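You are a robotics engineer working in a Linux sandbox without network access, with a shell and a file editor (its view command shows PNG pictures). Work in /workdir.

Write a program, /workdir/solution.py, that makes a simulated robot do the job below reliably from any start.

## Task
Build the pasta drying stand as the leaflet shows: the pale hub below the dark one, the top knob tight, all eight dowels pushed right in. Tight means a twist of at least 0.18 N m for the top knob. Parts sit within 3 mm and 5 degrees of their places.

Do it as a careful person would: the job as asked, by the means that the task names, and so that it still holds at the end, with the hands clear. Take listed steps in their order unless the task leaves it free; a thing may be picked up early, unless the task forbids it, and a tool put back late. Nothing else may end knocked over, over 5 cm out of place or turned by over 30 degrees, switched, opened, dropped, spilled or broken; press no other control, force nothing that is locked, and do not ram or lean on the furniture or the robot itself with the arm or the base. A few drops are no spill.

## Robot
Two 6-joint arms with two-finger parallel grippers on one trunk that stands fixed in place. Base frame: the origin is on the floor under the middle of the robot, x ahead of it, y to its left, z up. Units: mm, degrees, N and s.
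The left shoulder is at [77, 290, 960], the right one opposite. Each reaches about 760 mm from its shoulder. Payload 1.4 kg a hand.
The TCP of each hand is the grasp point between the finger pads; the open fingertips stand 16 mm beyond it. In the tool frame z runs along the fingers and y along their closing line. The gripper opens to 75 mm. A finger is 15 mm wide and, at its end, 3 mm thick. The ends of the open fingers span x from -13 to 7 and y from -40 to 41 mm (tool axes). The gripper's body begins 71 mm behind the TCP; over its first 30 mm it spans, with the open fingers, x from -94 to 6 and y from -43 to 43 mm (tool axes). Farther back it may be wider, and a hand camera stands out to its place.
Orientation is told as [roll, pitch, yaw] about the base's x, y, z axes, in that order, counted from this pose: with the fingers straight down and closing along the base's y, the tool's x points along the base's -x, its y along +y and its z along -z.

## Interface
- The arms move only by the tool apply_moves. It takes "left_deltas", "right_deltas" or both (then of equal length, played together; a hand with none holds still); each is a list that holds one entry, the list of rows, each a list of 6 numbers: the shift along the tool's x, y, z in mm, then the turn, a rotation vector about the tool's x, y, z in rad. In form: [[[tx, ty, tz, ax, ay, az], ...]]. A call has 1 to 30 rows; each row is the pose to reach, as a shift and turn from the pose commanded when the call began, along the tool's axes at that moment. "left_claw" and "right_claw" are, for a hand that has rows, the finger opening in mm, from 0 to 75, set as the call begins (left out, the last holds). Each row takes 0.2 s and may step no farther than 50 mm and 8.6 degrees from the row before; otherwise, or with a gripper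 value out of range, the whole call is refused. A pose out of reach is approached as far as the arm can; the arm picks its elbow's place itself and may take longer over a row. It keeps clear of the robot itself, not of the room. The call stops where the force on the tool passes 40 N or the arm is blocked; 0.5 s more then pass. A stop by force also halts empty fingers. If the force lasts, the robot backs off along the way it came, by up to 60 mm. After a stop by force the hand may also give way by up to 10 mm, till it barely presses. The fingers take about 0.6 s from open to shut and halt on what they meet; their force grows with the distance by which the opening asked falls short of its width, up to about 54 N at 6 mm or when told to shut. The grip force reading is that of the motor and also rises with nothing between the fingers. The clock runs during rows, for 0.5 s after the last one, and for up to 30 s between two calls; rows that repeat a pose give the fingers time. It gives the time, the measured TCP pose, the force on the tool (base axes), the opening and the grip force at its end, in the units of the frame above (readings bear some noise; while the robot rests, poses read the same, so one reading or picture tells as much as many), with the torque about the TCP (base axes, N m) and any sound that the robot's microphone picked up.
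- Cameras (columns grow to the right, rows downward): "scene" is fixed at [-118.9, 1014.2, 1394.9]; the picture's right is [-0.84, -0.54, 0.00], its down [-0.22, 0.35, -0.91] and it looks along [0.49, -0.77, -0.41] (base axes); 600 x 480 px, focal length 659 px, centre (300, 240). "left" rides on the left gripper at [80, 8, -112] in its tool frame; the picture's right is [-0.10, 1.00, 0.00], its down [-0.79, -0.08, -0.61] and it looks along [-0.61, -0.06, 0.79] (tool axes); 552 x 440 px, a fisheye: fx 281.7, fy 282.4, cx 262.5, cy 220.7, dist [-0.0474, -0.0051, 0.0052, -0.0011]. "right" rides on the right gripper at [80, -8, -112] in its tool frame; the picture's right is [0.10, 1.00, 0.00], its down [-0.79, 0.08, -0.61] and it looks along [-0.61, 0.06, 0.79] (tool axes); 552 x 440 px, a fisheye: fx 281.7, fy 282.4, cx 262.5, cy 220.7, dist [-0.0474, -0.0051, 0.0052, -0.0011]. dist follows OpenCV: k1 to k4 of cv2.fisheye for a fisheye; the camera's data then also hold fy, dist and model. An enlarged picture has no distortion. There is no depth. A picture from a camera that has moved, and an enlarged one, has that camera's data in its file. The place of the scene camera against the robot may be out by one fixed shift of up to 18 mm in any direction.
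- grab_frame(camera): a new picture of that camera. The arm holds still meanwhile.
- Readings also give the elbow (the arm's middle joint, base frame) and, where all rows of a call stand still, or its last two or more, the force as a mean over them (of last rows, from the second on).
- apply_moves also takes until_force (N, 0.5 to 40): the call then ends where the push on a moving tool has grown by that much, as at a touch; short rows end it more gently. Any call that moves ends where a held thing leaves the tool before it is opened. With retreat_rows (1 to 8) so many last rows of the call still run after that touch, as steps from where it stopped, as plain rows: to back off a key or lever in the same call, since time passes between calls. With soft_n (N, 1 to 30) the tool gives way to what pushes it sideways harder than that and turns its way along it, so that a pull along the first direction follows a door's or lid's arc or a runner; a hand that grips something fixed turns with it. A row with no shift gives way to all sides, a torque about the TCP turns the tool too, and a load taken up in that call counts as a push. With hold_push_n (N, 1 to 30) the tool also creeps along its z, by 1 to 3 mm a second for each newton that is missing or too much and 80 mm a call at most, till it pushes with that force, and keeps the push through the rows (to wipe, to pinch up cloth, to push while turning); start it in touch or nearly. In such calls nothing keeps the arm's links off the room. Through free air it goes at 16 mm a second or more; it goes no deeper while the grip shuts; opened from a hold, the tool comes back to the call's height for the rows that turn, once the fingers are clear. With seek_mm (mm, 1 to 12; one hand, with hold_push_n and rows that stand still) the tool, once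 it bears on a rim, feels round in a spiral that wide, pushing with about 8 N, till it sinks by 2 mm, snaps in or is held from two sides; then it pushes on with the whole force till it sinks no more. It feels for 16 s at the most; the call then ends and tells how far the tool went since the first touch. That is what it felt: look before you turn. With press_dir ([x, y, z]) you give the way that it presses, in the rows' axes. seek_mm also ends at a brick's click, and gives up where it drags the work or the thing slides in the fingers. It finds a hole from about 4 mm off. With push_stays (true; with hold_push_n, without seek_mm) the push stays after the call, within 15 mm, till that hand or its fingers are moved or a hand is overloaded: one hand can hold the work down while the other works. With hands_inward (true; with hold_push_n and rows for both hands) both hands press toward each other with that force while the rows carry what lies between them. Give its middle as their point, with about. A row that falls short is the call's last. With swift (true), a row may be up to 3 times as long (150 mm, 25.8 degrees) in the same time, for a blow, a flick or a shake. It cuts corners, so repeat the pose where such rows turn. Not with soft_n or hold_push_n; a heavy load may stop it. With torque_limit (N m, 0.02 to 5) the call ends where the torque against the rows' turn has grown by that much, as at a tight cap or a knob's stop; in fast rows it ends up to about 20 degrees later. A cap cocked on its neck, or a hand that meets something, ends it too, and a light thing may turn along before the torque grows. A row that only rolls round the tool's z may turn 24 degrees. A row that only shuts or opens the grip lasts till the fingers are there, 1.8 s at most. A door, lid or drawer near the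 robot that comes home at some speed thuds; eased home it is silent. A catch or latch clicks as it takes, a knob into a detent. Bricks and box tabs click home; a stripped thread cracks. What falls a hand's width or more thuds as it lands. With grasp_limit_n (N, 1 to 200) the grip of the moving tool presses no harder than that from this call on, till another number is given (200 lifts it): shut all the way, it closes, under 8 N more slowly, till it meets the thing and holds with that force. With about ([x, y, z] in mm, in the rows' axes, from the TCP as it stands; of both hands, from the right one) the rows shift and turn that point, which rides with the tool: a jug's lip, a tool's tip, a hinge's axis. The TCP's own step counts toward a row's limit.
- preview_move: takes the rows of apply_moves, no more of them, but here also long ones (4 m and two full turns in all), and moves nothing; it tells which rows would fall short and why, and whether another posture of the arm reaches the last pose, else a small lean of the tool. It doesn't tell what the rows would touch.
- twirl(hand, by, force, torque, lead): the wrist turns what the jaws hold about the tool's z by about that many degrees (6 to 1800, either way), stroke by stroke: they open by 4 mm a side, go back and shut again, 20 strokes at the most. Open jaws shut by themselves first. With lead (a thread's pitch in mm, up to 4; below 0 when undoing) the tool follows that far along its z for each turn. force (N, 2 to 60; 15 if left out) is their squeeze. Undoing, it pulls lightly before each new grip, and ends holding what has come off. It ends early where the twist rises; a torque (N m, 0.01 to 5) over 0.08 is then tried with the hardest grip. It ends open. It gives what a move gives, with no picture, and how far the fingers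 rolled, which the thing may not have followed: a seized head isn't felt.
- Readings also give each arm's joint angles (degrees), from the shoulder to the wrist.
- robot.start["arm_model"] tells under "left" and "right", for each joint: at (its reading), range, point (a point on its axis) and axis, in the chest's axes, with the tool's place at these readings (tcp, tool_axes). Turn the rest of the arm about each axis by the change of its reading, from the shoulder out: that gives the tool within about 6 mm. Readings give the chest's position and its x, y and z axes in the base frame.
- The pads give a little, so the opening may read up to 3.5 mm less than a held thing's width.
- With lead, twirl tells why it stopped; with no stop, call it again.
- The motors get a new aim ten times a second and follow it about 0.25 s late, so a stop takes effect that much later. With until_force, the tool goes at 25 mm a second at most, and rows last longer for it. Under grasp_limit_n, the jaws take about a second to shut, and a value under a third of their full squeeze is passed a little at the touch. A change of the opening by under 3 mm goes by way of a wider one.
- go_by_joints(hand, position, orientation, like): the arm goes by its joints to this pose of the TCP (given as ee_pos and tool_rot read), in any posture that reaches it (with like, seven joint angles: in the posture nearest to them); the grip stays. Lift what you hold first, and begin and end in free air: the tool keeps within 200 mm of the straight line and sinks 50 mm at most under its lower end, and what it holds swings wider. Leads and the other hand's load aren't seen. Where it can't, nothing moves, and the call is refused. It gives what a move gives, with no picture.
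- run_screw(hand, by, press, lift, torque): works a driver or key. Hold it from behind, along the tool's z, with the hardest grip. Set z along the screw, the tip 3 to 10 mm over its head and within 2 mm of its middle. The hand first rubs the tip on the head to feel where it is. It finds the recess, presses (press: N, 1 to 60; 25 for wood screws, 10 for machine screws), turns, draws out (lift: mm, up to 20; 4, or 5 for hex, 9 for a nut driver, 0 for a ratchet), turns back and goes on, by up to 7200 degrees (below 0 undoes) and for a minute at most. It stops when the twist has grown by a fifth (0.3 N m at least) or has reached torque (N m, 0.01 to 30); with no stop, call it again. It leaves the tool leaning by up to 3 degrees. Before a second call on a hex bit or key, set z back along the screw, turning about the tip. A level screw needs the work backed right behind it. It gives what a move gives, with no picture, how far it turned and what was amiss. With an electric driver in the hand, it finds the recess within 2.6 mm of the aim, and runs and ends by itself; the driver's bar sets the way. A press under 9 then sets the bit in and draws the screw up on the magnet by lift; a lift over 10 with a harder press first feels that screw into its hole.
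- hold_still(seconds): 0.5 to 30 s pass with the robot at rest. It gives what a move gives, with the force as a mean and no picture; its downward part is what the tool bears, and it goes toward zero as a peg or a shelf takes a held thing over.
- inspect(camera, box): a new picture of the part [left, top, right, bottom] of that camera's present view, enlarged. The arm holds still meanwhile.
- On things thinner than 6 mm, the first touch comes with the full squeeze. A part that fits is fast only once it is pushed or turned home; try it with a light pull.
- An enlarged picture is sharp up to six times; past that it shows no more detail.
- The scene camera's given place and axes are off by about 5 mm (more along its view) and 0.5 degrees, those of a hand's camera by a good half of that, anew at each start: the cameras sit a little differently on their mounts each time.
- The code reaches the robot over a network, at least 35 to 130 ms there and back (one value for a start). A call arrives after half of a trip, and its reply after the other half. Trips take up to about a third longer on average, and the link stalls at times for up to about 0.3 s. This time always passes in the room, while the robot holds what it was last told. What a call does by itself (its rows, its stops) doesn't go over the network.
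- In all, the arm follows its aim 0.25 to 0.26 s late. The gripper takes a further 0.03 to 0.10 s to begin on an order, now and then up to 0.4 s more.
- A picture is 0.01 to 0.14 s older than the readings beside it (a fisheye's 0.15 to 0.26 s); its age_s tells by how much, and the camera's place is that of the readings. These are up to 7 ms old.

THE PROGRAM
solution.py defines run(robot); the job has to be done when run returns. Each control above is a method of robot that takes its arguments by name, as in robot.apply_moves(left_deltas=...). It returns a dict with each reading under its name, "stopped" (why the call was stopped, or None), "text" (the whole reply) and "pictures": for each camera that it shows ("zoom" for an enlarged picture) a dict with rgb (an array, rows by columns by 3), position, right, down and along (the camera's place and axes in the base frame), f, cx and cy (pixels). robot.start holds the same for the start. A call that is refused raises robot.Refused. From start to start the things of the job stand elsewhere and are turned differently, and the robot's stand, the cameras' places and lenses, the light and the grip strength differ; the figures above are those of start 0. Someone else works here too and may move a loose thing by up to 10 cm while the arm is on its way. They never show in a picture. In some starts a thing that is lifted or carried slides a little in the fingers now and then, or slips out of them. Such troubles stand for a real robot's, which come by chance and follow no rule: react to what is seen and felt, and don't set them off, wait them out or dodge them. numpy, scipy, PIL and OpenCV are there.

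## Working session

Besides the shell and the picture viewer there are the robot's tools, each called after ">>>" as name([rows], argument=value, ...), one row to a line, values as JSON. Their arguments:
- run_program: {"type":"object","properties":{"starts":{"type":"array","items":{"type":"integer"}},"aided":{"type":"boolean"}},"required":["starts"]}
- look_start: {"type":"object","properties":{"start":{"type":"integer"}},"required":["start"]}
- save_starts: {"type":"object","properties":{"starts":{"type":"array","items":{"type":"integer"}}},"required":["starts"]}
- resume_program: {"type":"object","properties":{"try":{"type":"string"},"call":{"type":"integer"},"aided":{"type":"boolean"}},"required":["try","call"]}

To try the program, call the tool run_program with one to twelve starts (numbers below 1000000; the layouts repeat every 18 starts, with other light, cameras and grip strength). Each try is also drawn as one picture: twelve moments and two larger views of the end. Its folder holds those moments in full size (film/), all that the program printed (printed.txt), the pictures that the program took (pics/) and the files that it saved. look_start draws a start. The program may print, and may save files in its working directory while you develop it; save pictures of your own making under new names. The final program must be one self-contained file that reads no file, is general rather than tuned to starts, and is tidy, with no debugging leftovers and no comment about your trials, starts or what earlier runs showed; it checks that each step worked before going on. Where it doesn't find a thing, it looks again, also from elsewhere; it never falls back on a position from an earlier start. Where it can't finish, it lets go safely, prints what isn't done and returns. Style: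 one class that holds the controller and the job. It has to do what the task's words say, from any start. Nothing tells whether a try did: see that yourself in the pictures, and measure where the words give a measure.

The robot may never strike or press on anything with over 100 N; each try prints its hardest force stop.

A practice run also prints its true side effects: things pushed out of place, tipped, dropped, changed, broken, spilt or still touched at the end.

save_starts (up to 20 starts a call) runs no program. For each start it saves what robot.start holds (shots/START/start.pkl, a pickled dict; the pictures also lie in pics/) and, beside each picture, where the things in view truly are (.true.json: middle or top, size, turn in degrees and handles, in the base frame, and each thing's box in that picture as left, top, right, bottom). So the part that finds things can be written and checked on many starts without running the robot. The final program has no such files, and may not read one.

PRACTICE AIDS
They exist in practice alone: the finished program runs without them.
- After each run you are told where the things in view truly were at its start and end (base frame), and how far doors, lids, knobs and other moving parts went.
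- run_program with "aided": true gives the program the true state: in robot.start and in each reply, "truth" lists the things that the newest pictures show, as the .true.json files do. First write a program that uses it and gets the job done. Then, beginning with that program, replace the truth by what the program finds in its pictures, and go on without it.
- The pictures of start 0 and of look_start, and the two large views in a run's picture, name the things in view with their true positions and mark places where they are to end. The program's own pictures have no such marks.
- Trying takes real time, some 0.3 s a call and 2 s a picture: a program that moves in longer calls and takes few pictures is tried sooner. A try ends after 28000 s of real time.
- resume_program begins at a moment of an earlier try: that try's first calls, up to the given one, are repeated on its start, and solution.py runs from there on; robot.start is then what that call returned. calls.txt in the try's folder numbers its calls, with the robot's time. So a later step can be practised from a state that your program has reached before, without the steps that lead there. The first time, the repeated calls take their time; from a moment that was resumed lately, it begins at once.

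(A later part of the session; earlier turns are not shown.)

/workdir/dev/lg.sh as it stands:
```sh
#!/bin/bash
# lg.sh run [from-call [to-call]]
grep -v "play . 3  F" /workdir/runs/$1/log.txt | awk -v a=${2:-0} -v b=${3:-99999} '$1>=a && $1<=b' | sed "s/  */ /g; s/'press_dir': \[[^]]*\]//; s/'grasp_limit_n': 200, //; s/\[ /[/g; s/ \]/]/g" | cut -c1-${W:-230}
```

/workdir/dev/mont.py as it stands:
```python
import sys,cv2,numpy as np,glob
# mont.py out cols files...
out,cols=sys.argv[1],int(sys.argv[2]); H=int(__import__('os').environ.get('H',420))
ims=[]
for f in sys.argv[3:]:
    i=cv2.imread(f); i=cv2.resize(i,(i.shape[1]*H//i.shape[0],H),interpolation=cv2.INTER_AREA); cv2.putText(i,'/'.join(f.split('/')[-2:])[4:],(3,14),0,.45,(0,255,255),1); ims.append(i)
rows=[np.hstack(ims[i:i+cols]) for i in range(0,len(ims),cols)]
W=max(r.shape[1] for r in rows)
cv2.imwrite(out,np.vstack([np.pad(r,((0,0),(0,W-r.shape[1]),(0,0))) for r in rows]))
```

>>> run_program(starts=[0,7,9,15])

```text
start 0: the program ran to its end; ended at 567 s after 455 calls; force stops 0; side effects: none; picture: runs/033_start0/film.png
truly, at the start (base frame, mm): drilled foot bar middle [567.0, 143.0, 755.0], turned -180.0 degrees; cross bar middle [686.0, -41.0, 755.0], turned -83.0 degrees; post middle [538.0, -225.0, 753.0], turned -91.0 degrees; lifting rod middle [718.0, -283.0, 818.0], turned -176.0 degrees; pale hub middle [396.0, -293.0, 754.0], turned -86.0 degrees; dowel middle [426.0, 359.0, 757.0], turned 165.0 degrees; dowel middle [467.0, 349.0, 757.0], turned 165.0 degrees; dowel middle [508.0, 338.0, 757.0], turned 165.0 degrees; dowel middle [548.0, 328.0, 757.0], turned 165.0 degrees; dark hub middle [485.0, -339.0, 754.0], turned -63.0 degrees; dowel middle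 [589.0, 317.0, 757.0], turned 165.0 degrees; dowel middle [630.0, 306.0, 757.0], turned 165.0 degrees; dowel middle [670.0, 296.0, 757.0], turned 165.0 degrees; dowel middle [711.0, 285.0, 757.0], turned 165.0 degrees; spacer middle [537.0, -162.0, 760.0], turned 55.0 degrees; cover disc middle [495.0, -442.0, 745.0], turned 15.0 degrees
truly, at the end (base frame, mm): drilled foot bar middle [432.0, -12.0, 755.0], turned 76.0 degrees; cross bar middle [432.0, -12.0, 755.0], turned -14.0 degrees; post middle [432.0, -12.0, 894.0], turned -14.0 degrees; lifting rod middle [718.0, -283.0, 818.0], turned -176.0 degrees; pale hub middle [396.0, -293.0, 754.0], turned -86.0 degrees; dowel middle [426.0, 359.0, 757.0], turned 165.0 degrees; dowel middle [467.0, 349.0, 757.0], turned 165.0 degrees; dowel middle [508.0, 338.0, 757.0], turned 165.0 degrees; dowel middle [548.0, 328.0, 757.0], turned 165.0 degrees; dark hub middle [485.0, -339.0, 754.0], turned -63.0 degrees; dowel middle [589.0, 317.0, 757.0], turned 165.0 degrees; dowel middle [630.0, 306.0, 757.0], turned 165.0 degrees; dowel middle [670.0, 296.0, 757.0], turned 165.0 degrees; dowel middle [711.0, 285.0, 757.0], turned 165.0 degrees; spacer middle [537.0, -162.0, 760.0], turned 55.0 degrees; cover disc middle [495.0, -442.0, 745.0], turned 15.0 degrees
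Trouble: the rod is not where it was
Trouble: the rod is not to be found
Trouble: the rod is not to be found
GIVE UP the rod is not to be found

start 7: the program ran to its end; ended at 407 s after 339 calls; force stops 0; side effects: tree cross is still touched; picture: runs/033_start7/film.png
truly, at the start (base frame, mm): drilled foot bar middle [385.0, 23.0, 755.0], turned -39.0 degrees; cross bar middle [647.0, 41.0, 755.0], turned -64.0 degrees; post middle [408.0, -153.0, 753.0], turned -84.0 degrees; lifting rod middle [488.0, -349.0, 818.0], turned 175.0 degrees; pale hub middle [312.0, -293.0, 754.0], turned 79.0 degrees; dowel middle [294.0, 286.0, 757.0], turned -159.0 degrees; dowel middle [333.0, 301.0, 757.0], turned -159.0 degrees; dowel middle [372.0, 317.0, 757.0], turned -159.0 degrees; dowel middle [411.0, 332.0, 757.0], turned -159.0 degrees; dark hub middle [427.0, -240.0, 754.0], turned -122.0 degrees; dowel middle [450.0, 347.0, 757.0], turned -159.0 degrees; dowel middle [490.0, 363.0, 757.0], turned -159.0 degrees; dowel middle [529.0, 378.0, 757.0], turned -159.0 degrees; dowel middle [568.0, 394.0, 757.0], turned -159.0 degrees; spacer middle [351.0, -376.0, 760.0], turned -87.0 degrees; cover disc middle [516.0, -230.0, 745.0], turned -168.0 degrees
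truly, at the end (base frame, mm): drilled foot bar middle [363.0, 19.0, 755.0], turned -142.0 degrees; cross bar middle [358.0, 16.0, 788.0], turned -51.0 degrees; post middle [408.0, -153.0, 753.0], turned -84.0 degrees; lifting rod middle [488.0, -349.0, 818.0], turned 175.0 degrees; pale hub middle [312.0, -293.0, 754.0], turned 79.0 degrees; dowel middle [294.0, 286.0, 757.0], turned -159.0 degrees; dowel middle [333.0, 301.0, 757.0], turned -159.0 degrees; dowel middle [372.0, 317.0, 757.0], turned -159.0 degrees; dowel middle [411.0, 332.0, 757.0], turned -159.0 degrees; dark hub middle [427.0, -240.0, 754.0], turned -122.0 degrees; dowel middle [450.0, 347.0, 757.0], turned -159.0 degrees; dowel middle [490.0, 363.0, 757.0], turned -159.0 degrees; dowel middle [529.0, 378.0, 757.0], turned -159.0 degrees; dowel middle [568.0, 394.0, 757.0], turned -159.0 degrees; spacer middle [351.0, -376.0, 760.0], turned -87.0 degrees; cover disc middle [516.0, -230.0, 745.0], turned -168.0 degrees
Trouble: the cross is not where it was
Trouble: the cross does not go in
Trouble: the cross does not go in
GIVE UP the cross does not go in

start 9: the program ran to its end; ended at 369 s after 325 calls; force stops 0; side effects: none; picture: runs/033_start9/film.png
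truly, at the start (base frame, mm): drilled foot bar middle [607.0, 104.0, 755.0], turned 115.0 degrees; cross bar middle [354.0, 108.0, 755.0], turned 50.0 degrees; post middle [395.0, -182.0, 753.0], turned -87.0 degrees; lifting rod middle [531.0, -313.0, 818.0], turned 171.0 degrees; pale hub middle [239.0, -254.0, 754.0], turned -107.0 degrees; dowel middle [249.0, 341.0, 757.0], turned -157.0 degrees; dowel middle [288.0, 357.0, 757.0], turned -157.0 degrees; dowel middle [327.0, 373.0, 757.0], turned -157.0 degrees; dowel middle [366.0, 390.0, 757.0], turned -157.0 degrees; dark hub middle [366.0, -305.0, 754.0], turned -78.0 degrees; dowel middle [404.0, 406.0, 757.0], turned -157.0 degrees; dowel middle [443.0, 422.0, 757.0], turned -157.0 degrees; dowel middle [482.0, 438.0, 757.0], turned -157.0 degrees; dowel middle [521.0, 454.0, 757.0], turned -157.0 degrees; spacer middle [493.0, 46.0, 760.0], turned 155.0 degrees; cover disc middle [419.0, -56.0, 745.0], turned 90.0 degrees
truly, at the end (base frame, mm): drilled foot bar middle [352.0, -29.0, 755.0], turned 61.0 degrees; cross bar middle [352.0, -29.0, 755.0], turned -29.0 degrees; post middle [352.0, -29.0, 894.0], turned -29.0 degrees; lifting rod middle [403.0, 64.0, 815.0], turned -179.0 degrees; pale hub middle [239.0, -254.0, 754.0], turned -107.0 degrees; dowel middle [249.0, 341.0, 757.0], turned -157.0 degrees; dowel middle [288.0, 357.0, 757.0], turned -157.0 degrees; dowel middle [327.0, 373.0, 757.0], turned -157.0 degrees; dowel middle [366.0, 390.0, 757.0], turned -157.0 degrees; dark hub middle [366.0, -305.0, 754.0], turned -78.0 degrees; dowel middle [404.0, 406.0, 757.0], turned -157.0 degrees; dowel middle [443.0, 422.0, 757.0], turned -157.0 degrees; dowel middle [482.0, 438.0,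 757.0], turned -157.0 degrees; dowel middle [521.0, 454.0, 757.0], turned -157.0 degrees; spacer middle [493.0, 46.0, 760.0], turned 155.0 degrees; cover disc middle [414.0, -433.0, 745.0], turned 90.0 degrees
Trouble: the rod cannot be made out

start 15: the program ran to its end; ended at 571 s after 468 calls; force stops 0; side effects: none; picture: runs/033_start15/film.png
truly, at the start (base frame, mm): drilled foot bar middle [364.0, -76.0, 755.0], turned -86.0 degrees; cross bar middle [518.0, -54.0, 755.0], turned -96.0 degrees; post middle [413.0, -257.0, 753.0], turned -95.0 degrees; lifting rod middle [573.0, -334.0, 818.0], turned 142.0 degrees; pale hub middle [293.0, -365.0, 754.0], turned -10.0 degrees; dowel middle [421.0, 171.0, 757.0], turned -167.0 degrees; dowel middle [462.0, 180.0, 757.0], turned -167.0 degrees; dowel middle [503.0, 189.0, 757.0], turned -167.0 degrees; dowel middle [544.0, 198.0, 757.0], turned -167.0 degrees; dark hub middle [401.0, -361.0, 754.0], turned -43.0 degrees; dowel middle [585.0, 208.0, 757.0], turned -167.0 degrees; dowel middle [626.0, 217.0, 757.0], turned -167.0 degrees; dowel middle [667.0, 226.0, 757.0], turned -167.0 degrees; dowel middle [708.0, 235.0, 757.0], turned -167.0 degrees; spacer middle [655.0, -258.0, 760.0], turned 47.0 degrees; cover disc middle [522.0, -492.0, 745.0], turned 34.0 degrees
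truly, at the end (base frame, mm): drilled foot bar middle [391.0, -90.0, 755.0], turned 70.0 degrees; cross bar middle [391.0, -90.0, 755.0], turned 160.0 degrees; post middle [391.0, -90.0, 894.0], turned -20.0 degrees; lifting rod middle [356.0, 55.0, 762.0], turned -118.0 degrees; pale hub middle [293.0, -365.0, 754.0], turned -10.0 degrees; dowel middle [421.0, 171.0, 757.0], turned -167.0 degrees; dowel middle [462.0, 180.0, 757.0], turned -167.0 degrees; dowel middle [503.0, 189.0, 757.0], turned -167.0 degrees; dowel middle [544.0, 198.0, 757.0], turned -167.0 degrees; dark hub middle [401.0, -361.0, 754.0], turned -43.0 degrees; dowel middle [585.0, 208.0, 757.0], turned -167.0 degrees; dowel middle [626.0, 217.0, 757.0], turned -167.0 degrees; dowel middle [667.0, 226.0, 757.0], turned -167.0 degrees; dowel middle [708.0, 235.0, 757.0], turned -167.0 degrees; spacer middle [655.0, -258.0, 760.0], turned 47.0 degrees; cover disc middle [522.0, -492.0, 745.0], turned 34.0 degrees
Trouble: stopped in row 5 (right hand): the held thing left the tool; the commanded pose is now the measured one
Trouble: the foot lies otherwise than it did
Trouble: stopped in row 11 (right hand): the held thing left the tool; the commanded pose is now the measured one
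Trouble: the rod is not to be found
Trouble: the rod is not to be found
GIVE UP the rod is not to be found
```

```bash
cd /workdir; cat /tmp/top.txt | tail -9; grep -h RESULT runs/033_*/log.txt; W=210 dev/lg.sh 033_start0 60 | grep -v "^[0-9]* [0-9.]* \(felt\|play\)" | head -150
```

```text
  PID USER      PR  NI    VIRT    RES    SHR S  %CPU  %MEM     TIME+ COMMAND
 5869 agent     20   0  485640 176320  58580 S  10.6   4.3   0:18.85 python3.13
 5885 agent     20   0  449688 141724  59708 S   8.8   3.5   0:23.98 python3.13
    1 root      10 -10   71340  17528  10088 S   0.6   0.4   0:49.52 process_a+
  440 root      20   0   20184  14508   5556 S   0.6   0.4   1:09.45 python3.13
 5663 root      20   0       0      0      0 I   0.4   0.0   0:02.26 kdamond.0
 5874 agent     20   0   19628  15988   8720 S   0.4   0.4   0:00.45 python3.13
 5877 agent     20   0  448864 140728  59504 S   0.4   3.4   0:21.37 python3.13
 5882 agent     20   0   19812  16152   8748 S   0.4   0.4   0:00.41 python3.13
66 61.2 RESULT spa(-1,-2|-0) dis(-1,-2|0) foo(0,-1|0) pal(-1,-1|-1) dow(1,1|0) dow(1,0|0) dow(1,1|0) dar(-2,-1|-1) cro(-0,-2|0) pos(-2,-2|0) dow(1,-0|0) dow(1,-0|0) dow(2,-0|0) blo(-1,-1|0) rod(-1,-1|0) dow(2,-0|0) dow(2,-1|0) lacking [] cpu 13
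95 85.9 RESULT cro(0,-2|1) dar(1,-2|0) blo(1,-2|0) rod(1,-1|0) foo(0,-1|0) pal(2,-1|-0) dow(0,-1|-0) dis(1,-2|-1) spa(-0,-2|-1) dow(1,-0|-0) dow(1,-1|-0) dow(0,0|-0) dow(0,-0|-0) dow(2,0|-1) dow(1,-0|-1) dow(1,-0|-0) pos(1,-0|-0) lacking [] cpu 21
58 44.3 RESULT foo(-2,-1|0) dow(-0,0|0) dow(-1,1|0) dow(-1,-0|0) dow(-1,0|0) dow(-1,0|0) dow(-0,0|0) blo(-1,-1|0) rod(-1,-1|0) pos(-0,-0|-0) pal(-1,-1|0) spa(0,-1|-1) dar(-1,-1|-0) dow(-1,1|0) dow(-0,1|0) dis(-1,-1|-1) cro(-0,-0|-0) lacking [] cpu 10
54 43.7 RESULT spa(0,0|0) dis(-0,-0|1) cro(-0,0|-0) dow(0,2|-0) dow(1,2|-0) dow(1,2|-0) dow(-0,2|-0) dow(-0,2|-0) dow(-0,1|-0) dar(0,-0|0) blo(0,0|0) rod(0,0|0) foo(1,1|-0) pal(0,0|-0) dow(1,2|-0) pos(1,1|-0) dow(1,2|-1) lacking [] cpu 10
61 57.0 wide r:spa97 r:foo98 r:cro98 r:pos62 r:blo87 r:rod79
64 61.2 wide l:spa97 l:foo94 l:dow100 l:dow65 l:cro96 l:pos90 l:dow95 l:dow91 l:dow99 l:blo83 l:rod78
65 61.2 identify dowel [712. 282.] dowel True [0.86]
66 61.2 identify dowel [673. 297.] dowel True [0.98]
66 61.2 CHECKPOINT 01
66 61.2 DONE first_look
66 61.2 RESULT spa(-1,-2|-0) dis(-1,-2|0) foo(0,-1|0) pal(-1,-1|-1) dow(1,1|0) dow(1,0|0) dow(1,1|0) dar(-2,-1|-1) cro(-0,-2|0) pos(-2,-2|0) dow(1,-0|0) dow(1,-0|0) dow(2,-0|0) blo(-1,-1|0) rod(-1,-1|0) dow(2,-
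66 61.2 site 7.688038971929807 [460. -30. 75.]
70 75.1 wide l:spa100 l:foo100 l:dow99 l:dow100 l:cro87 l:pos91 l:dow98 l:dow77 l:dow99 l:blo86 l:dow58 l:dow75 MISSED rod
71 75.1 look l:foo100 l:fin98 l:fin99
75 79.9 look l:foo99 l:fin100 l:fin92
78 83.7 pick error foot [-0.69 0.65 -0.36 0.24 -0.33 -0.15]
82 87.8 wide l:spa100 l:foo100 l:dow100 l:cro81 l:pos91 l:dow89 l:dow76 l:dow99 l:blo92 l:rod81 l:dow68 l:dow77
83 87.8 look l:foo100 l:fin94 l:fin87
83 87.8 held error [-0.4 0.09 -0.47 0.1 -0.25 -0.16]
86 94.3 wide l:spa82 l:foo97 l:cro99 l:pos86 l:blo89 l:rod71
87 94.3 look l:foo97 l:fin79 l:fin93
88 94.3 wide l:spa78 l:foo98 l:cro98 l:pos87 l:blo89 l:rod76
96 104.7 wide l:foo98 l:pal76 l:dar97 l:cro98 l:pos90 l:blo90 l:rod76
97 104.7 look l:foo99 l:fin100 l:fin98
97 104.7 CHECKPOINT 02
97 104.7 DONE lay_foot
97 104.7 plan cross left 7.811240776734408
97 104.7 put aside cross
100 109.9 wide l:spa86 l:kno69 l:foo94 l:pal92 l:cro100 l:pos76 l:blo96 l:rod68 MISSED dark
101 109.9 identify dark [712. -222.] dark False [0.45 0.42 0.3]
101 109.9 question dark [483.48 -339.72] bare False found False
102 109.9 look l:cro99 l:fin100
106 115.1 look l:cro97 l:fin86 l:fin100
107 116.5 pick error cross [-0.11 -0.69 0.6 -0.45 0.15 0.15]
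111 120.8 wide l:spa75 l:kno66 l:dis86 l:foo92 l:pal90 l:dar60 l:pos80 l:rod46 MISSED cross
112 120.8 look l:fin72 l:fin94 MISSED cross
113 120.8 wide l:spa82 l:kno65 l:dis81 l:foo92 l:pal90 l:dar61 l:pos77 l:rod48 MISSED cross
114 120.8 look l:fin75 l:fin95 MISSED cross
114 120.8 held error [-8.12 5.84 -1.68 -1.16 -0.98 0.99]
117 128.7 wide l:spa64 l:foo98 l:dow75 l:dow78 l:dow85 l:pos97 l:dow48 l:dow83 l:dow70 l:blo64 l:dow68 l:dow49 MISSED cross rod
118 128.7 look l:fin100 MISSED finger+ cross
119 128.7 wide l:spa64 l:foo98 l:dow77 l:dow78 l:dow84 l:pos96 l:dow47 l:dow82 l:dow71 l:blo67 l:dow67 l:dow45 MISSED cross rod
120 128.7 look l:fin78 l:fin100 MISSED cross
121 128.7 wide l:spa66 l:foo98 l:dow77 l:dow79 l:dow83 l:pos97 l:dow47 l:dow82 l:dow70 l:blo67 l:dow67 l:dow49 MISSED cross rod
128 140.8 wide l:spa80 l:foo99 l:dow72 l:dow73 l:dow96 l:cro100 l:pos93 l:dow62 l:dow59 l:dow75 l:blo73 l:dow49 MISSED dowel rod
129 140.8 look l:cro100 l:fin94 l:fin100
132 146.7 wide l:spa82 l:foo99 l:dow89 l:dow98 l:dow99 l:cro100 l:pos79 l:dow70 l:dow79 l:blo82 MISSED dowel rod
132 146.7 question dowel [629.77 306.34] bare False found False
133 146.7 look l:cro100 l:fin100 l:fin100
137 151.9 look l:cro100 l:fin87 l:fin99
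138 153.3 pick error cross [0.69 0.19 0.64 0.1 -0.23 -0.01]
142 157.4 wide l:spa84 l:foo99 l:dow86 l:dow98 l:dow99 l:cro99 l:pos79 l:dow74 l:dow67 l:dow80 l:blo83 MISSED rod
143 157.4 look l:cro99 l:fin95 l:fin98
143 157.4 held error [0.22 -0.09 0. 0.29 -0.37 -0.16]
147 166.5 wide l:kno94 l:dis87 l:foo100 l:pal94 l:dow70 l:dar87 l:cro99 l:pos83 l:dow80 l:dow73 l:dow86 MISSED dowel dowel rod
148 166.5 wide r:spa100 r:foo95 r:cro85
150 166.5 look l:cro100 l:foo100 r:cro100 r:foo97
150 166.5 SEEN [0.52 -7. 38.16 -0.99 0.58 -0.4] [0.4 0.2 0.2 0.2 0.2 0.1] foot [459.1 -30.1]
154 171.0 look l:cro100 l:foo97 r:cro91 r:foo100
154 171.0 SEEN [-5.9 -6.14 4.93 0.01 2.45 -0.32] [0.4 0.1 0.2 0.2 0.2 0.1] foot [459.1 -30.1]
164 186.0 wide l:kno86 l:dis97 l:foo99 l:pal94 l:dar91 l:cro96 l:pos84 l:dow92 l:dow69 l:rod98 l:dow64 MISSED dowel
166 186.0 look l:cro99 l:foo95 r:cro99 r:foo89
166 186.0 SEEN [3.88 0.3 -14.68 1.34 0.18 0.19] [0.4 0.2 0.2 0.2 0.2 0.1] foot [458.1 -26.5]
177 205.7 wide l:kno85 l:dis94 l:foo51 l:pal95 l:dar90 l:cro97 l:pos84 l:dow85 l:dow64 l:dow100 l:rod100 l:dow70 MISSED dowel
179 205.7 look l:cro99 r:cro99 MISSED foot
179 205.7 SEEN [3.47 4.51 -15.08 -0.93 -0.57 0.28] [0.6 0.5 0.4 0.2 0.3 0.3] foot [456.8 -22.6]
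182 210.9 wide l:kno83 l:dis88 l:foo60 l:pal93 l:dar90 l:cro96 l:pos83 l:dow68 l:dow66 l:dow92 l:rod80 l:dow60 MISSED dowel
184 210.9 look l:cro98 r:cro99 MISSED foot
184 210.9 SEEN [2.1 5.51 5.56 0.26 -0.53 -0.31] [0.6 0.5 0.4 0.2 0.3 0.3] foot [456.3 -21.7]
188 214.4 look l:cro99 r:cro95 MISSED foot
188 214.4 SEEN [-4.73 7.97 2.8 0.48 2.47 -0.03] [0.9 0.6 0.5 0.3 0.3 0.3] foot [456.3 -21.7]
198 229.5 wide l:kno100 l:dis91 l:foo56 l:pal95 l:dar90 l:cro95 l:pos82 l:dow90 l:dow66 l:dow92 l:rod100 l:dow61 MISSED dowel
200 229.5 look l:cro99 r:cro90 r:foo50
200 229.5 SEEN [1.61 10.12 -14.68 0.38 0.82 -0.87] [0.5 0.4 0.2 0.2 0.2 0.2] foot [455.3 -18.7]
211 249.3 wide l:dis94 l:foo99 l:pal95 l:dar90 l:cro97 l:pos78 l:dow88 l:dow64 l:dow90 l:rod100 l:dow58 MISSED dowel
213 249.3 look l:cro98 l:foo98 r:cro91 r:foo89
213 249.3 SEEN [2.64 0.48 -15.03 -0.58 -0.61 -1.26] [0.4 0.2 0.2 0.2 0.2 0.1] foot [458.6 -19.2]
216 254.3 wide l:dis96 l:foo100 l:pal94 l:dar92 l:cro95 l:pos82 l:dow74 l:dow68 l:dow92 l:dow65 MISSED dowel knob rod
218 254.3 look l:cro99 l:foo98 r:cro99 r:foo100
218 254.3 SEEN [3.93 -0.31 2. 0.29 -0.28 -0.58] [0.4 0.2 0.2 0.2 0.2 0.1] foot [457.3 -18.7]
222 258.0 look l:cro99 l:foo100 r:cro100 r:foo100
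222 258.0 SEEN [6.62 -9.57 9.07 -0.2 -2.65 0.17] [0.5 0.2 0.2 0.2 0.2 0.1] foot [457.3 -18.8]
231 272.1 wide l:dis90 l:foo98 l:pal94 l:dar92 l:cro96 l:pos76 l:dow84 l:dow65 l:dow93 l:blo79 l:rod100 l:dow61 MISSED dowel
233 272.1 look l:cro99 l:foo98 r:cro97 r:foo88
233 272.1 SEEN [0.65 -2.17 -15.29 0.52 -0.79 -0.13] [0.4 0.2 0.2 0.2 0.2 0.1] foot [456. -19.6]
243 289.0 wide l:dis76 l:foo100 l:pal91 l:dar90 l:cro97 l:pos78 l:dow97 l:dow75 l:blo85 l:rod100 l:dow57 MISSED dowel
245 289.0 look l:cro96 r:cro100 r:foo100
245 289.0 SEEN [0.65 0.54 -30.2 0.58 -0.43 -0.06] [0.4 0.2 0.2 0.2 0.3 0.1] foot [444.7 -12.4]
248 293.6 wide l:dis88 l:foo100 l:pal96 l:dar90 l:cro98 l:pos77 l:dow97 l:dow73 l:blo89 l:rod100 l:dow59 MISSED dowel
250 293.6 look l:cro96 r:cro95 r:foo99
250 293.6 SEEN [0.61 0.45 -29.98 0.43 -0.28 -0.07] [0.4 0.2 0.2 0.2 0.3 0.1] foot [443.6 -11.4]
255 299.4 wide l:kno95 l:dis96 l:foo99 l:pal95 l:dow93 l:dar83 l:cro99 l:pos85 l:dow80 l:dow79 l:dow84 l:rod81 l:dow69 MISSED dowel
257 299.4 look l:cro97 l:foo100 r:cro99 r:foo97
257 299.4 SEEN [0.66 0.49 -30.23 0.48 -0.74 -0.] [0.2 0.2 0.2 0.2 0.2 0.1] foot [443.5 -11.1]
257 299.4 CHECKPOINT 03
257 299.4 DONE fit cross
257 299.4 plan post right 2.6591790579260524
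261 310.4 wide r:spa99 r:dis87 r:foo94 r:pal88 r:dar65 r:cro100 r:pos100
262 310.4 look r:pos99 r:fin99 r:fin99
266 314.6 look r:pos100 r:fin98 r:fin100
267 316.0 pick error post [0.02 -0.43 -0.75 -0.28 -0.07 -0.1]
271 320.2 wide r:spa97 r:dis86 r:foo93 r:pal83 r:dar70 r:cro100 r:pos90
272 320.2 look r:pos100 r:fin50 r:fin100
272 320.2 held error [-1.89 0.14 -4.6 -0.48 -0.88 -0.04]
276 332.3 wide l:spa86 l:kno89 l:dis98 l:foo97 l:pal88 l:dar88 l:cro95 l:pos94 l:dow76 l:dow55 l:blo92 l:rod82 l:dow54 l:dow64
277 332.3 look l:pos91 l:foo100 l:cro96
277 332.3 SEEN [-2.17 -0.69 25.16 1.06 0.63 -0.99] [0.5 1.2 0.6 0.6 0.2 0.7] foot [443.4 -11.1]
280 336.2 wide r:dow78 r:dow85 r:pos91 r:dow100 r:dow100 r:dow76 MISSED dowel
282 336.2 look l:pos96 l:foo100 l:cro96 r:pos99
282 336.2 SEEN [-1.61 -3.47 7.65 -5.22 5.35 0.26] [0.2 0.6 0.5 0.2 0.2 0.5] foot [443.4 -11.1]
292 351.8 wide l:spa87 l:kno89 l:dis98 l:foo99 l:pal92 l:dar94 l:cro94 l:pos92 l:blo91 l:rod100 l:dow58 MISSED dowel dowel dowel
294 351.8 look l:pos92 l:foo100 l:cro94 r:pos100 r:foo100
294 351.8 SEEN [-0.15 1.04 -12.81 2.39 2.35 0.56] [0.3 0.4 0.3 0.3 0.2 0.6] foot [432.2 -12.6]
298 359.0 wide l:spa87 l:kno87 l:dis93 l:foo99 l:pal94 l:dar65 l:cro93 l:pos90 l:blo75 MISSED dowel dowel dowel dowel
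300 359.0 look l:pos92 l:foo100 l:cro97 r:pos98 r:foo98 r:cro100
300 359.0 SEEN [0.39 0.32 -28.66 0.36 0.05 0.91] [0.3 0.3 0.3 0.3 0.2 0.6] foot [430.2 -13.]
305 365.5 wide l:spa84 l:kno82 l:dis71 l:foo99 l:pal97 l:dar70 l:cro90 l:pos89 l:blo90 MISSED dowel dowel rod dowel dowel
306 365.5 wide r:foo100 r:dow69 r:dow50 r:cro97 r:pos89 r:dow100 r:dow93 r:dow100 r:dow92 r:dow94
308 365.5 look l:pos87 l:foo100 l:cro97 r:pos99 r:foo100 r:cro93
308 365.5 SEEN [0.28 0.24 -28.8 0.41 -0.06 0.8] [0.2 0.2 0.3 0.1 0.2 0.5] foot [430.3 -13.2]
308 365.5 CHECKPOINT 04
308 365.5 DONE fit post
308 365.5 plan rod right 2.778337293735663
312 377.6 wide r:rod89
313 377.6 look MISSED rod
314 377.6 wide r:rod85
315 377.6 look r:rod43
319 382.0 look r:fin92 r:fin100 MISSED rod
320 382.0 wide r:blo85 r:rod78
321 382.0 look r:fin97 r:fin100 MISSED rod
321 382.0 CHECKPOINT trouble321
321 382.0 TROUBLE the rod is not where it was
324 385.3 wide l:foo95 l:dow86 l:dow86 l:dow96 l:cro93 l:pos84 l:dow92 MISSED spacer
324 385.3 question spacer [534.71 -163.46] bare False found False
327 390.6 wide r:spa86 r:kno87 r:dis60 r:foo95 r:pal79 r:dar97 r:cro99 r:pos74
330 394.5 wide l:kno96 l:foo99 l:pal95 l:dow92 l:dow90 l:dow92 l:dar93 l:cro89 l:dow82 l:dow90 MISSED post
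333 398.8 wide r:spa98 r:kno93 r:dis79 r:foo87 r:pal92 r:dar95 r:cro96 r:pos65
336 402.3 wide l:kno95 l:foo91 l:pal83 l:dow93 l:dow86 l:dow89 l:dar91 l:cro90 l:pos81 l:dow99 l:dow89 l:dow95
339 405.7 wide r:spa100 r:kno97 r:dis77 r:foo82 r:pal97 r:dar87 r:cro98 r:pos80
342 409.5 wide l:spa75 l:foo93 l:dow98 l:dow94 l:dow96 l:cro87 l:pos75 l:dow88 l:dow93 l:dow97
345 413.4 wide r:spa100 r:kno100 r:dis77 r:foo95 r:pal77 r:dar93 r:cro96 r:pos73
348 418.3 wide l:kno96 l:dis75 l:foo97 l:pal91 l:dow91 l:dar89 l:cro74 l:pos78 l:dow98 l:dow100 l:dow92 l:dow95 MISSED spacer
349 418.3 identify spacer [535. -180.] spacer False [1.21 1.16 1.11]
349 418.3 question spacer [534.63 -163.45] bare False found False
353 427.6 wide r:spa100 r:foo91 r:cro93 r:pos76
356 431.3 wide l:spa84 l:foo91 l:dow99 l:dow68 l:cro94 l:pos82 l:dow93 l:dow88 l:dow99 l:dow74 l:dow74
359 436.1 wide r:spa100 r:dis81 r:foo100 r:dar100 r:cro100
362 440.1 wide l:dow92 l:dow93 l:dow98 l:dow62 l:dow92 MISSED foot
365 444.2 wide r:spa88 r:kno100 r:dis78 r:pal97 r:dar98 r:cro62
368 448.3 wide l:foo85 l:pal93 l:dow97 l:dow76 l:dow97 l:cro97 l:pos62
371 452.4 wide r:spa91 r:kno89 r:dis87 r:foo84 r:pal100 r:dar96 r:cro89 r:pos76
374 456.6 wide l:dow98 l:dow94 l:dow77 l:dow84 l:dow96 l:dow59 l:dow55
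377 460.9 wide r:dis93 r:dar96
380 465.4 wide l:spa96 l:kno100 l:dis98 l:foo100 l:pal87 l:dar96 l:cro90 l:pos81 l:dow96 l:dow100 l:dow93 l:dow92
```

```bash
cd /workdir; d=runs/033_start0; H=380 python3 dev/mont.py v/a.jpg 3 $d/z111.jpg $d/z112.jpg $d/z121.jpg $d/z177.jpg $d/z179.jpg $d/z313.jpg $d/z315.jpg $d/z319.jpg $d/z320.jpg
```

```text
(no output)
```

View /workdir/v/a.jpg

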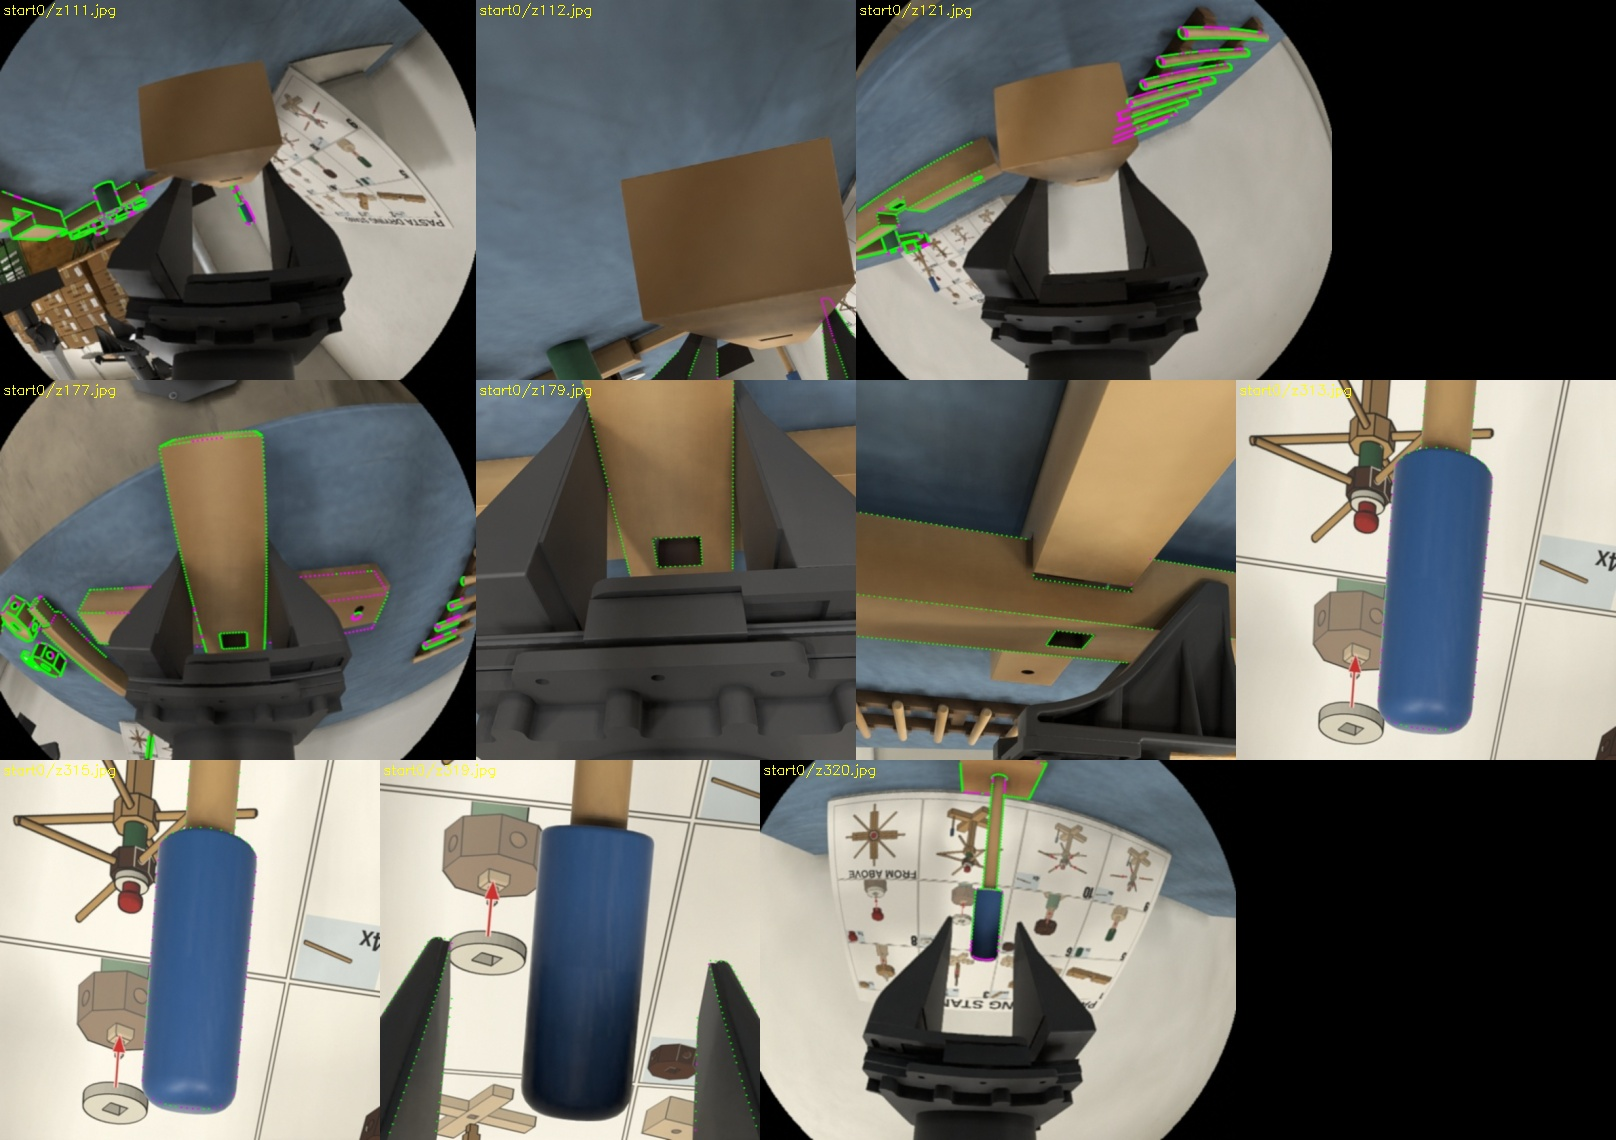

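```bash
cd /workdir; cat > dev/lg.sh <<'E'
#!/bin/bash
# lg.sh run [from-call [to-call]]   P=1 also play/felt lines, V=1 also wide lines
awk -v a=${2:-0} -v b=${3:-99999} '$1>=a && $1<=b' /workdir/runs/$1/log.txt | grep -v "CHECKPOINT\|RESULT" | if [ -z "$P" ]; then grep -v "^[0-9]* [0-9.]* felt" | awk '!($3=="play") || /\||stop|ended/'; else grep -v "play . 3  F"; fi | if [ -z "$V" ]; then awk '$3!="wide" && $3!="question"'; else cat; fi | sed "s/^\([0-9]*\) [0-9.]* /\1 /; s/  */ /g; s/'press_dir': \[[^]]*\]//; s/'grasp_limit_n': 200, //; s/\[ /[/g; s/ \]/]/g; s/ [lr]:fin[0-9]*//g; s/\(\.[0-9]\)[0-9]*/\1/g; s/\(SEEN \[[^]]*\]\) \[[^]]*\]/\1/" | cut -c1-${W:-170}
E
dev/lg.sh 033_start7 58
```

```text
58 DONE first_look
58 site 2.8 [370. 15. -135.]
63 look l:foo100
66 look l:foo100
67 pick error foot [-0. 0.3 -0.0 0.2 0.1 -0.0]
72 look l:foo98
72 held error [-0.3 0.0 -0.0 0.3 -0.0 0.1]
75 look l:foo97
85 look l:foo97
85 DONE lay_foot
85 plan cross left 3.5
90 look MISSED cross
92 look MISSED cross
92 TROUBLE the cross is not where it was
100 identify dowel [688. 66.] dowel False [0.5]
101 identify dowel [640. 165.] dowel False [0.4]
102 identify dowel [700. 75.] dowel False [0.5]
103 identify cross [634. 99.] cross True [1.4 0.8 0.8]
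103 plan cross left 3.4
108 look l:cro100
112 look l:cro100
115 pick error cross [-0.2 -0.6 -1.9 -0.3 -0.0 -0.0]
120 look l:cro97
120 held error [0.3 -0.1 -2.1 -0.2 -0.0 -0.2]
127 look l:cro95 r:cro100 r:foo99
127 SEEN [-1.6 -2.6 26.0 -1.3 0.3 -0.9] foot [370.7 14.3]
131 look l:cro96 r:cro99 r:foo94
131 SEEN [6.6 -7.0 7.9 -0.2 -2.8 -0.2] foot [370.7 14.3]
143 look l:cro97 r:cro98 r:foo96
143 SEEN [-0.0 -18.3 -13.8 -1.2 -0.1 -0.0] foot [370.4 15.6]
155 look l:cro98 r:cro97 r:foo98
155 SEEN [-0.2 -6.3 -15.2 0.6 0.5 -0.2] foot [382. 6.5]
160 look l:cro97 r:cro99 r:foo83
160 SEEN [-0.2 -10.5 4.6 -1.0 0.1 -0.1] foot [381.6 6.4]
164 look l:cro97 r:cro100 r:foo89
164 SEEN [-6.7 5.2 6.1 -0.2 2.6 0.3] foot [381.6 6.4]
177 look l:cro97 r:cro98 r:foo100
177 SEEN [6.3 -0.6 -14.2 -1.4 0.6 1.6] foot [375.7 9.3]
190 look l:cro97 r:cro98 r:foo100
190 SEEN [7.8 0.1 -15.2 -0.1 -0.6 -0.0] foot [371.8 13.6]
195 look l:cro97 r:cro98 r:foo100
195 SEEN [8.6 -2.1 2.9 -1.3 -0.4 1.6] foot [369. 16.6]
199 look l:cro99 r:cro99 r:foo99
199 SEEN [6.9 5.4 5.3 -0.4 -3.0 0.1] foot [369. 16.5]
212 look l:cro97 r:cro98 r:foo100
212 SEEN [-2.4 -0.7 -13.8 -1.3 -0.8 -1.6] foot [367.2 22.7]
224 look l:cro97 r:cro96 r:foo99
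224 SEEN [-2.8 0.3 -14.8 -0.0 0.3 -0.1] foot [364.5 23.8]
229 look l:cro93 l:foo100 r:cro100 r:foo100
229 SEEN [-2.1 -2.5 4.2 -0.9 0.2 -0.6] foot [363. 25.2]
229 TROUBLE the cross does not go in
230 plan cross left 0.5
238 look l:cro95 r:cro99 r:foo99
238 SEEN [0.2 -4.6 24.7 -0.9 -0.4 -0.3] foot [362.8 25.4]
242 look l:cro95 r:cro100 r:foo100
242 SEEN [-5.1 -7.1 6.4 -0.6 2.8 -0.0] foot [362.9 25.4]
255 look l:cro96 r:cro99 r:foo99
255 SEEN [-0.0 -18.8 -13.7 -1.6 0.7 -0.0] foot [358.2 23.7]
266 look l:cro94 r:cro99 r:foo98
266 SEEN [-0.2 -5.7 -15.3 0.7 0.4 -0.3] foot [366.9 16.2]
271 look l:cro96 l:foo100 r:cro100 r:foo98
271 SEEN [-0.6 -8.7 6.4 -0.7 0.0 -0.2] foot [366.8 15.9]
275 look l:cro94 r:cro100 r:foo99
275 SEEN [6.3 -9.3 4.3 -0.7 -2.9 -0.1] foot [366.8 15.9]
287 look l:cro99 r:cro99 r:foo98
287 SEEN [0.1 -15.6 -13.7 -1.3 -0.4 -0.0] foot [366. 18.1]
299 look l:cro98 r:cro98 r:foo97
299 SEEN [-0.2 -4. -15.4 1.1 0.5 -0.3] foot [374.3 11.]
304 look l:cro95 r:cro99 r:foo98
304 SEEN [-0.1 -8.6 4.6 -0.9 -0.1 0.1] foot [373.8 10.5]
308 look l:cro95 r:cro99 r:foo98
308 SEEN [-5.7 3.7 3.8 -0.6 2.7 0.0] foot [373.9 10.5]
321 look l:cro97 r:cro96 r:foo97
321 SEEN [3.7 -0.2 -14.4 -1.2 0.9 1.0] foot [367.5 11.8]
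334 look l:cro98 r:cro96 r:foo97
334 SEEN [4.9 0.2 -15.3 -0.1 -0.8 -0.3] foot [364.4 14.5]
339 look l:cro99 r:cro100 r:foo98
339 SEEN [5.6 -1.4 3.5 -1.2 -0.6 1.6] foot [361.3 17.6]
339 TROUBLE the cross does not go in
```

```bash
cd /workdir; dev/lg.sh 033_start15 95 390 | grep -v "^[0-9]* look [^M]*$"; echo; dev/lg.sh 033_start9 54 | grep -v "^[0-9]* look [^M]*$"
```

```text
95 identify post [290. -247.] post True [0.8]
95 DONE first_look
95 site 2.5 [400. -90. 75.]
106 pick error foot [0.6 -0.3 0.8 0.4 0.0 -0.2]
108 TROUBLE stopped in row 5 (right hand): the held thing left the tool; the commanded pose is now the measured one
122 identify dowel [421. 171.] dowel True [0.9]
123 identify foot [367. -72.] foot True [1.5 1.2 1.0]
126 TROUBLE the foot lies otherwise than it did
135 identify dowel [421. 171.] dowel True [0.9]
136 identify foot [346. -6.] foot True [1.4 1.2 1.]
146 pick error foot [-0.1 -0.0 1.1 0.4 0.2 0.1]
151 held error [-0.8 0.3 1.3 0.1 0. 0.1]
165 DONE lay_foot
165 plan cross right 2.1
173 pick error cross [-0.5 0.5 -0.2 0.4 -0.1 -0.2]
178 held error [-0.9 0.2 -0.5 0.9 -0.4 -0.0]
184 SEEN [-1.8 -1.1 26.4 0.5 0.7 -0.0] foot [402.8 -88.]
188 SEEN [-7.2 -3.9 7.1 0.5 3.1 0.0] foot [402.9 -88.]
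199 SEEN [-2.6 0.3 -15.3 1.0 1.9 0.0] foot [400.7 -90.1]
211 SEEN [-2.8 0.2 -14.7 -1.2 0.6 0.5] foot [400.6 -91.3]
216 SEEN [-2.6 -0.4 5.9 0.1 0.2 1.5] foot [398. -91.4]
220 SEEN [-6.7 6.4 7.6 0.2 2.8 -0.2] foot [398. -91.3]
232 SEEN [-0.3 12.3 -14.3 0.1 1.2 0.0] foot [397.8 -90.6]
244 SEEN [-0.8 0.1 -25.0 -0.0 0.7 0.6] foot [398.9 -94.]
249 SEEN [-0.5 0.0 -29.7 0.1 0.5 0.2] foot [398.8 -93.9]
256 SEEN [-0.4 0.1 -29.8 0.1 0.4 0.3] foot [398.8 -94.1]
256 DONE fit cross
256 plan post right 1.4
267 pick error post [0.5 0.3 0.5 0.1 -0.0 0.1]
272 held error [0.2 0.2 0.4 0. -0.2 0.1]
278 SEEN [-3.4 -3.4 29.9 0.8 0.7 -1.0] foot [398.9 -93.6]
282 SEEN [-2.5 -3.5 7.6 -5.1 5.4 0.0] foot [398.8 -93.5]
294 SEEN [-0.5 0.7 -12.9 1.8 2.0 0.9] foot [391.8 -92.6]
300 SEEN [-0.0 -0.1 -28. 0.3 0.1 0.7] foot [391.1 -91.6]
308 SEEN [0.1 0.2 -28.9 0.5 -0.1 0.7] foot [391.3 -91.9]
308 DONE fit post
308 plan rod right 1.2
318 pick error rod [0.5 -0.7 -0.0 -0.1 0.2 0.1]
323 held error [0.5 0.2 -2.8 0.4 0.3 0.0]
325 play r 15 F [1. 1. -0.] w 0.0 at [384.4 45.6 1000.] in row 11 (right hand): the held thing left the tool | heard: thud, thud
325 TROUBLE stopped in row 11 (right hand): the held thing left the tool; the commanded pose is now the measured one
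338 identify disc [721. -168.] disc False [0.3 0.2 0.2]
355 identify dowel [586. 207.] dowel True [0.9]
356 identify dowel [559. 222.] dowel False [0.4]
372 identify dowel [628. 213.] dowel True [0.9]
373 identify dowel [547. 195.] dowel True [1.]
374 identify dowel [586. 207.] dowel True [1.]

54 DONE first_look
54 site 6.4 [370. -15. 60.]
66 pick error foot [1.0 0.5 -0.5 -0.9 -0.4 0.0]
71 held error [2.3 0.0 -0.8 -0.6 -0.1 -0.1]
85 DONE lay_foot
85 put aside disc
94 pick error disc [0.0 -0.4 -0.4 0.0 0.2 -0.1]
98 held error [-0.5 0.2 2.3 0.0 0.1 -0.2]
110 plan cross right 1.9
121 pick error cross [-0.4 -0.4 -0.3 -0.1 -0.0 0.0]
126 held error [-0.9 0.0 -0.0 -0.2 -0.2 -0.2]
133 SEEN [-2.4 3.9 25.5 0.4 0.8 0.8] foot [370.2 -13.7]
137 SEEN [-5.2 -6.9 7.0 0.2 2.6 -0.0] foot [370.2 -13.7]
149 SEEN [-0.4 -6.8 -14.2 0.1 1.3 -0.4] foot [367.7 -16.2]
161 SEEN [-0.1 -0.4 -14.7 0.6 0.2 -1.1] foot [366.4 -15.1]
166 SEEN [-0.7 0.1 3.0 0.4 0.2 0.1] foot [366.2 -15.4]
170 SEEN [-3.0 5.9 9.0 0.2 2.2 0.1] foot [366.2 -15.4]
182 SEEN [-0.8 7.8 -14.7 -0.8 1.5 0.4] foot [363.4 -18.4]
193 SEEN [-1.2 0.2 -28.5 0.3 0.5 -0.1] foot [362.6 -23.6]
198 SEEN [-0.2 0.3 -29.6 0.3 0.3 -0.0] foot [362.5 -23.9]
205 SEEN [-0.1 0.3 -29.9 0.3 -0.1 -0.0] foot [362.5 -23.9]
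205 DONE fit cross
205 plan post right 1.4
215 pick error post [-0.0 -0.2 1. 0.2 0.4 -0.0]
220 held error [0.7 0.1 0.4 0. -0.5 0.0]
226 SEEN [-0.4 -2.6 29.3 0.7 0.3 -0.5] foot [362.3 -23.9]
230 SEEN [-2.5 -2.8 7.1 -5.3 5.5 0.1] foot [362.2 -23.9]
242 SEEN [-0.6 0.6 -12.1 0.6 2.9 0.2] foot [356.1 -25.2]
248 SEEN [0. 0.0 -27.8 0.4 0.3 0.6] foot [355.8 -25.1]
256 SEEN [-0.1 0.0 -28.1 0.5 -0.0 0.5] foot [355.9 -25.1]
256 DONE fit post
256 plan rod right 1.3
267 pick error rod [-0.8 0.2 -0.3 0.2 0.9 -0.1]
272 held error [-0.9 0.2 -0.8 0.2 1.0 -0.0]
278 look l:rod78 l:foo99 l:pos90 r:foo99 MISSED cross
278 SEEN [3.8 6.0 43.4 0.7 -1.2 0.8] foot [355.8 -25.2]
281 look l:rod70 l:foo99 l:pos91 r:foo96 MISSED cross
281 SEEN [8.3 6.9 42.5 0.9 -2.7 0.9] foot [355.7 -25.1]
284 look l:foo99 l:cro86 l:pos90 r:foo96 MISSED rod
284 SEEN [8.4 7.3 42.4 0.9 -2.4 1.] foot [355.8 -25.1]
284 TROUBLE the rod cannot be made out
284 plan rod right 0.3
291 SEEN [-3.5 0.4 38.8 -1.1 2.3 0.7] foot [355.8 -25.1]
294 SEEN [-4.0 0.0 38.9 -1.4 2.5 0.7] foot [355.8 -25.]
298 SEEN [-2.2 0.9 39.2 -0.5 0.6 0.9] foot [355.7 -25.2]
302 SEEN [2.7 -0.8 6.0 -7.5 -7.7 -0.5] foot [355.6 -25.2]
311 SEEN [-0.4 0.4 -16.0 0.5 0.8 -2.0] foot [352.3 -28.]
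317 SEEN [-0.3 -0.3 -24.7 0.0 0.3 -0.0] foot [352.3 -27.7]
325 SEEN [-0.3 -0.4 -24.6 -0.3 0.6 -0.0] foot [352.1 -28.1]
325 DONE fit rod
```

```bash
cd /workdir; d=runs/033_start9; e=runs/033_start15; ls $d | grep "z2[6-9]" | tr '\n' ' '; H=360 python3 dev/mont.py v/a.jpg 3 $d/z272.jpg $d/z278.jpg $d/z284.jpg $d/z291.jpg $d/z302.jpg $e/z323.jpg $e/z334.jpg $e/z337.jpg $e/z341.jpg; ls $e | grep "z3[2-5]" | tr '\n' ' '
```

```text
z260.jpg z261.jpg z265.jpg z271.jpg z272.jpg z276.jpg z278.jpg z279.jpg z281.jpg z282.jpg z284.jpg z289.jpg z291.jpg z292.jpg z294.jpg z295.jpg z296.jpg z298.jpg z322.jpg z323.jpg z332.jpg z337.jpg z338id.jpg z341.jpg z344.jpg z347.jpg z350.jpg z354.jpg z355id.jpg z356id.jpg z359.jpg [ WARN:0@0.033] global loadsave.cpp:275 findDecoder imread_('runs/033_start15/z334.jpg'): can't open/read file: check file path/integrity
Traceback (most recent call last):
  File "/workdir/dev/mont.py", line 6, in <module>
    i=cv2.imread(f); i=cv2.resize(i,(i.shape[1]*H//i.shape[0],H),interpolation=cv2.INTER_AREA); cv2.putText(i,'/'.join(f.split('/')[-2:])[4:],(3,14),0,.45,(0,255,255),1); ims.append(i)
                                     ^^^^^^^
AttributeError: 'NoneType' object has no attribute 'shape'
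```

```bash
cd /workdir; d=runs/033_start9; e=runs/033_start15; H=360 python3 dev/mont.py v/a.jpg 3 $d/z272.jpg $d/z278.jpg $d/z284.jpg $d/z291.jpg $d/z302.jpg $e/z323.jpg $e/z332.jpg $e/z337.jpg $e/z341.jpg && echo ok
```

```text
ok
```

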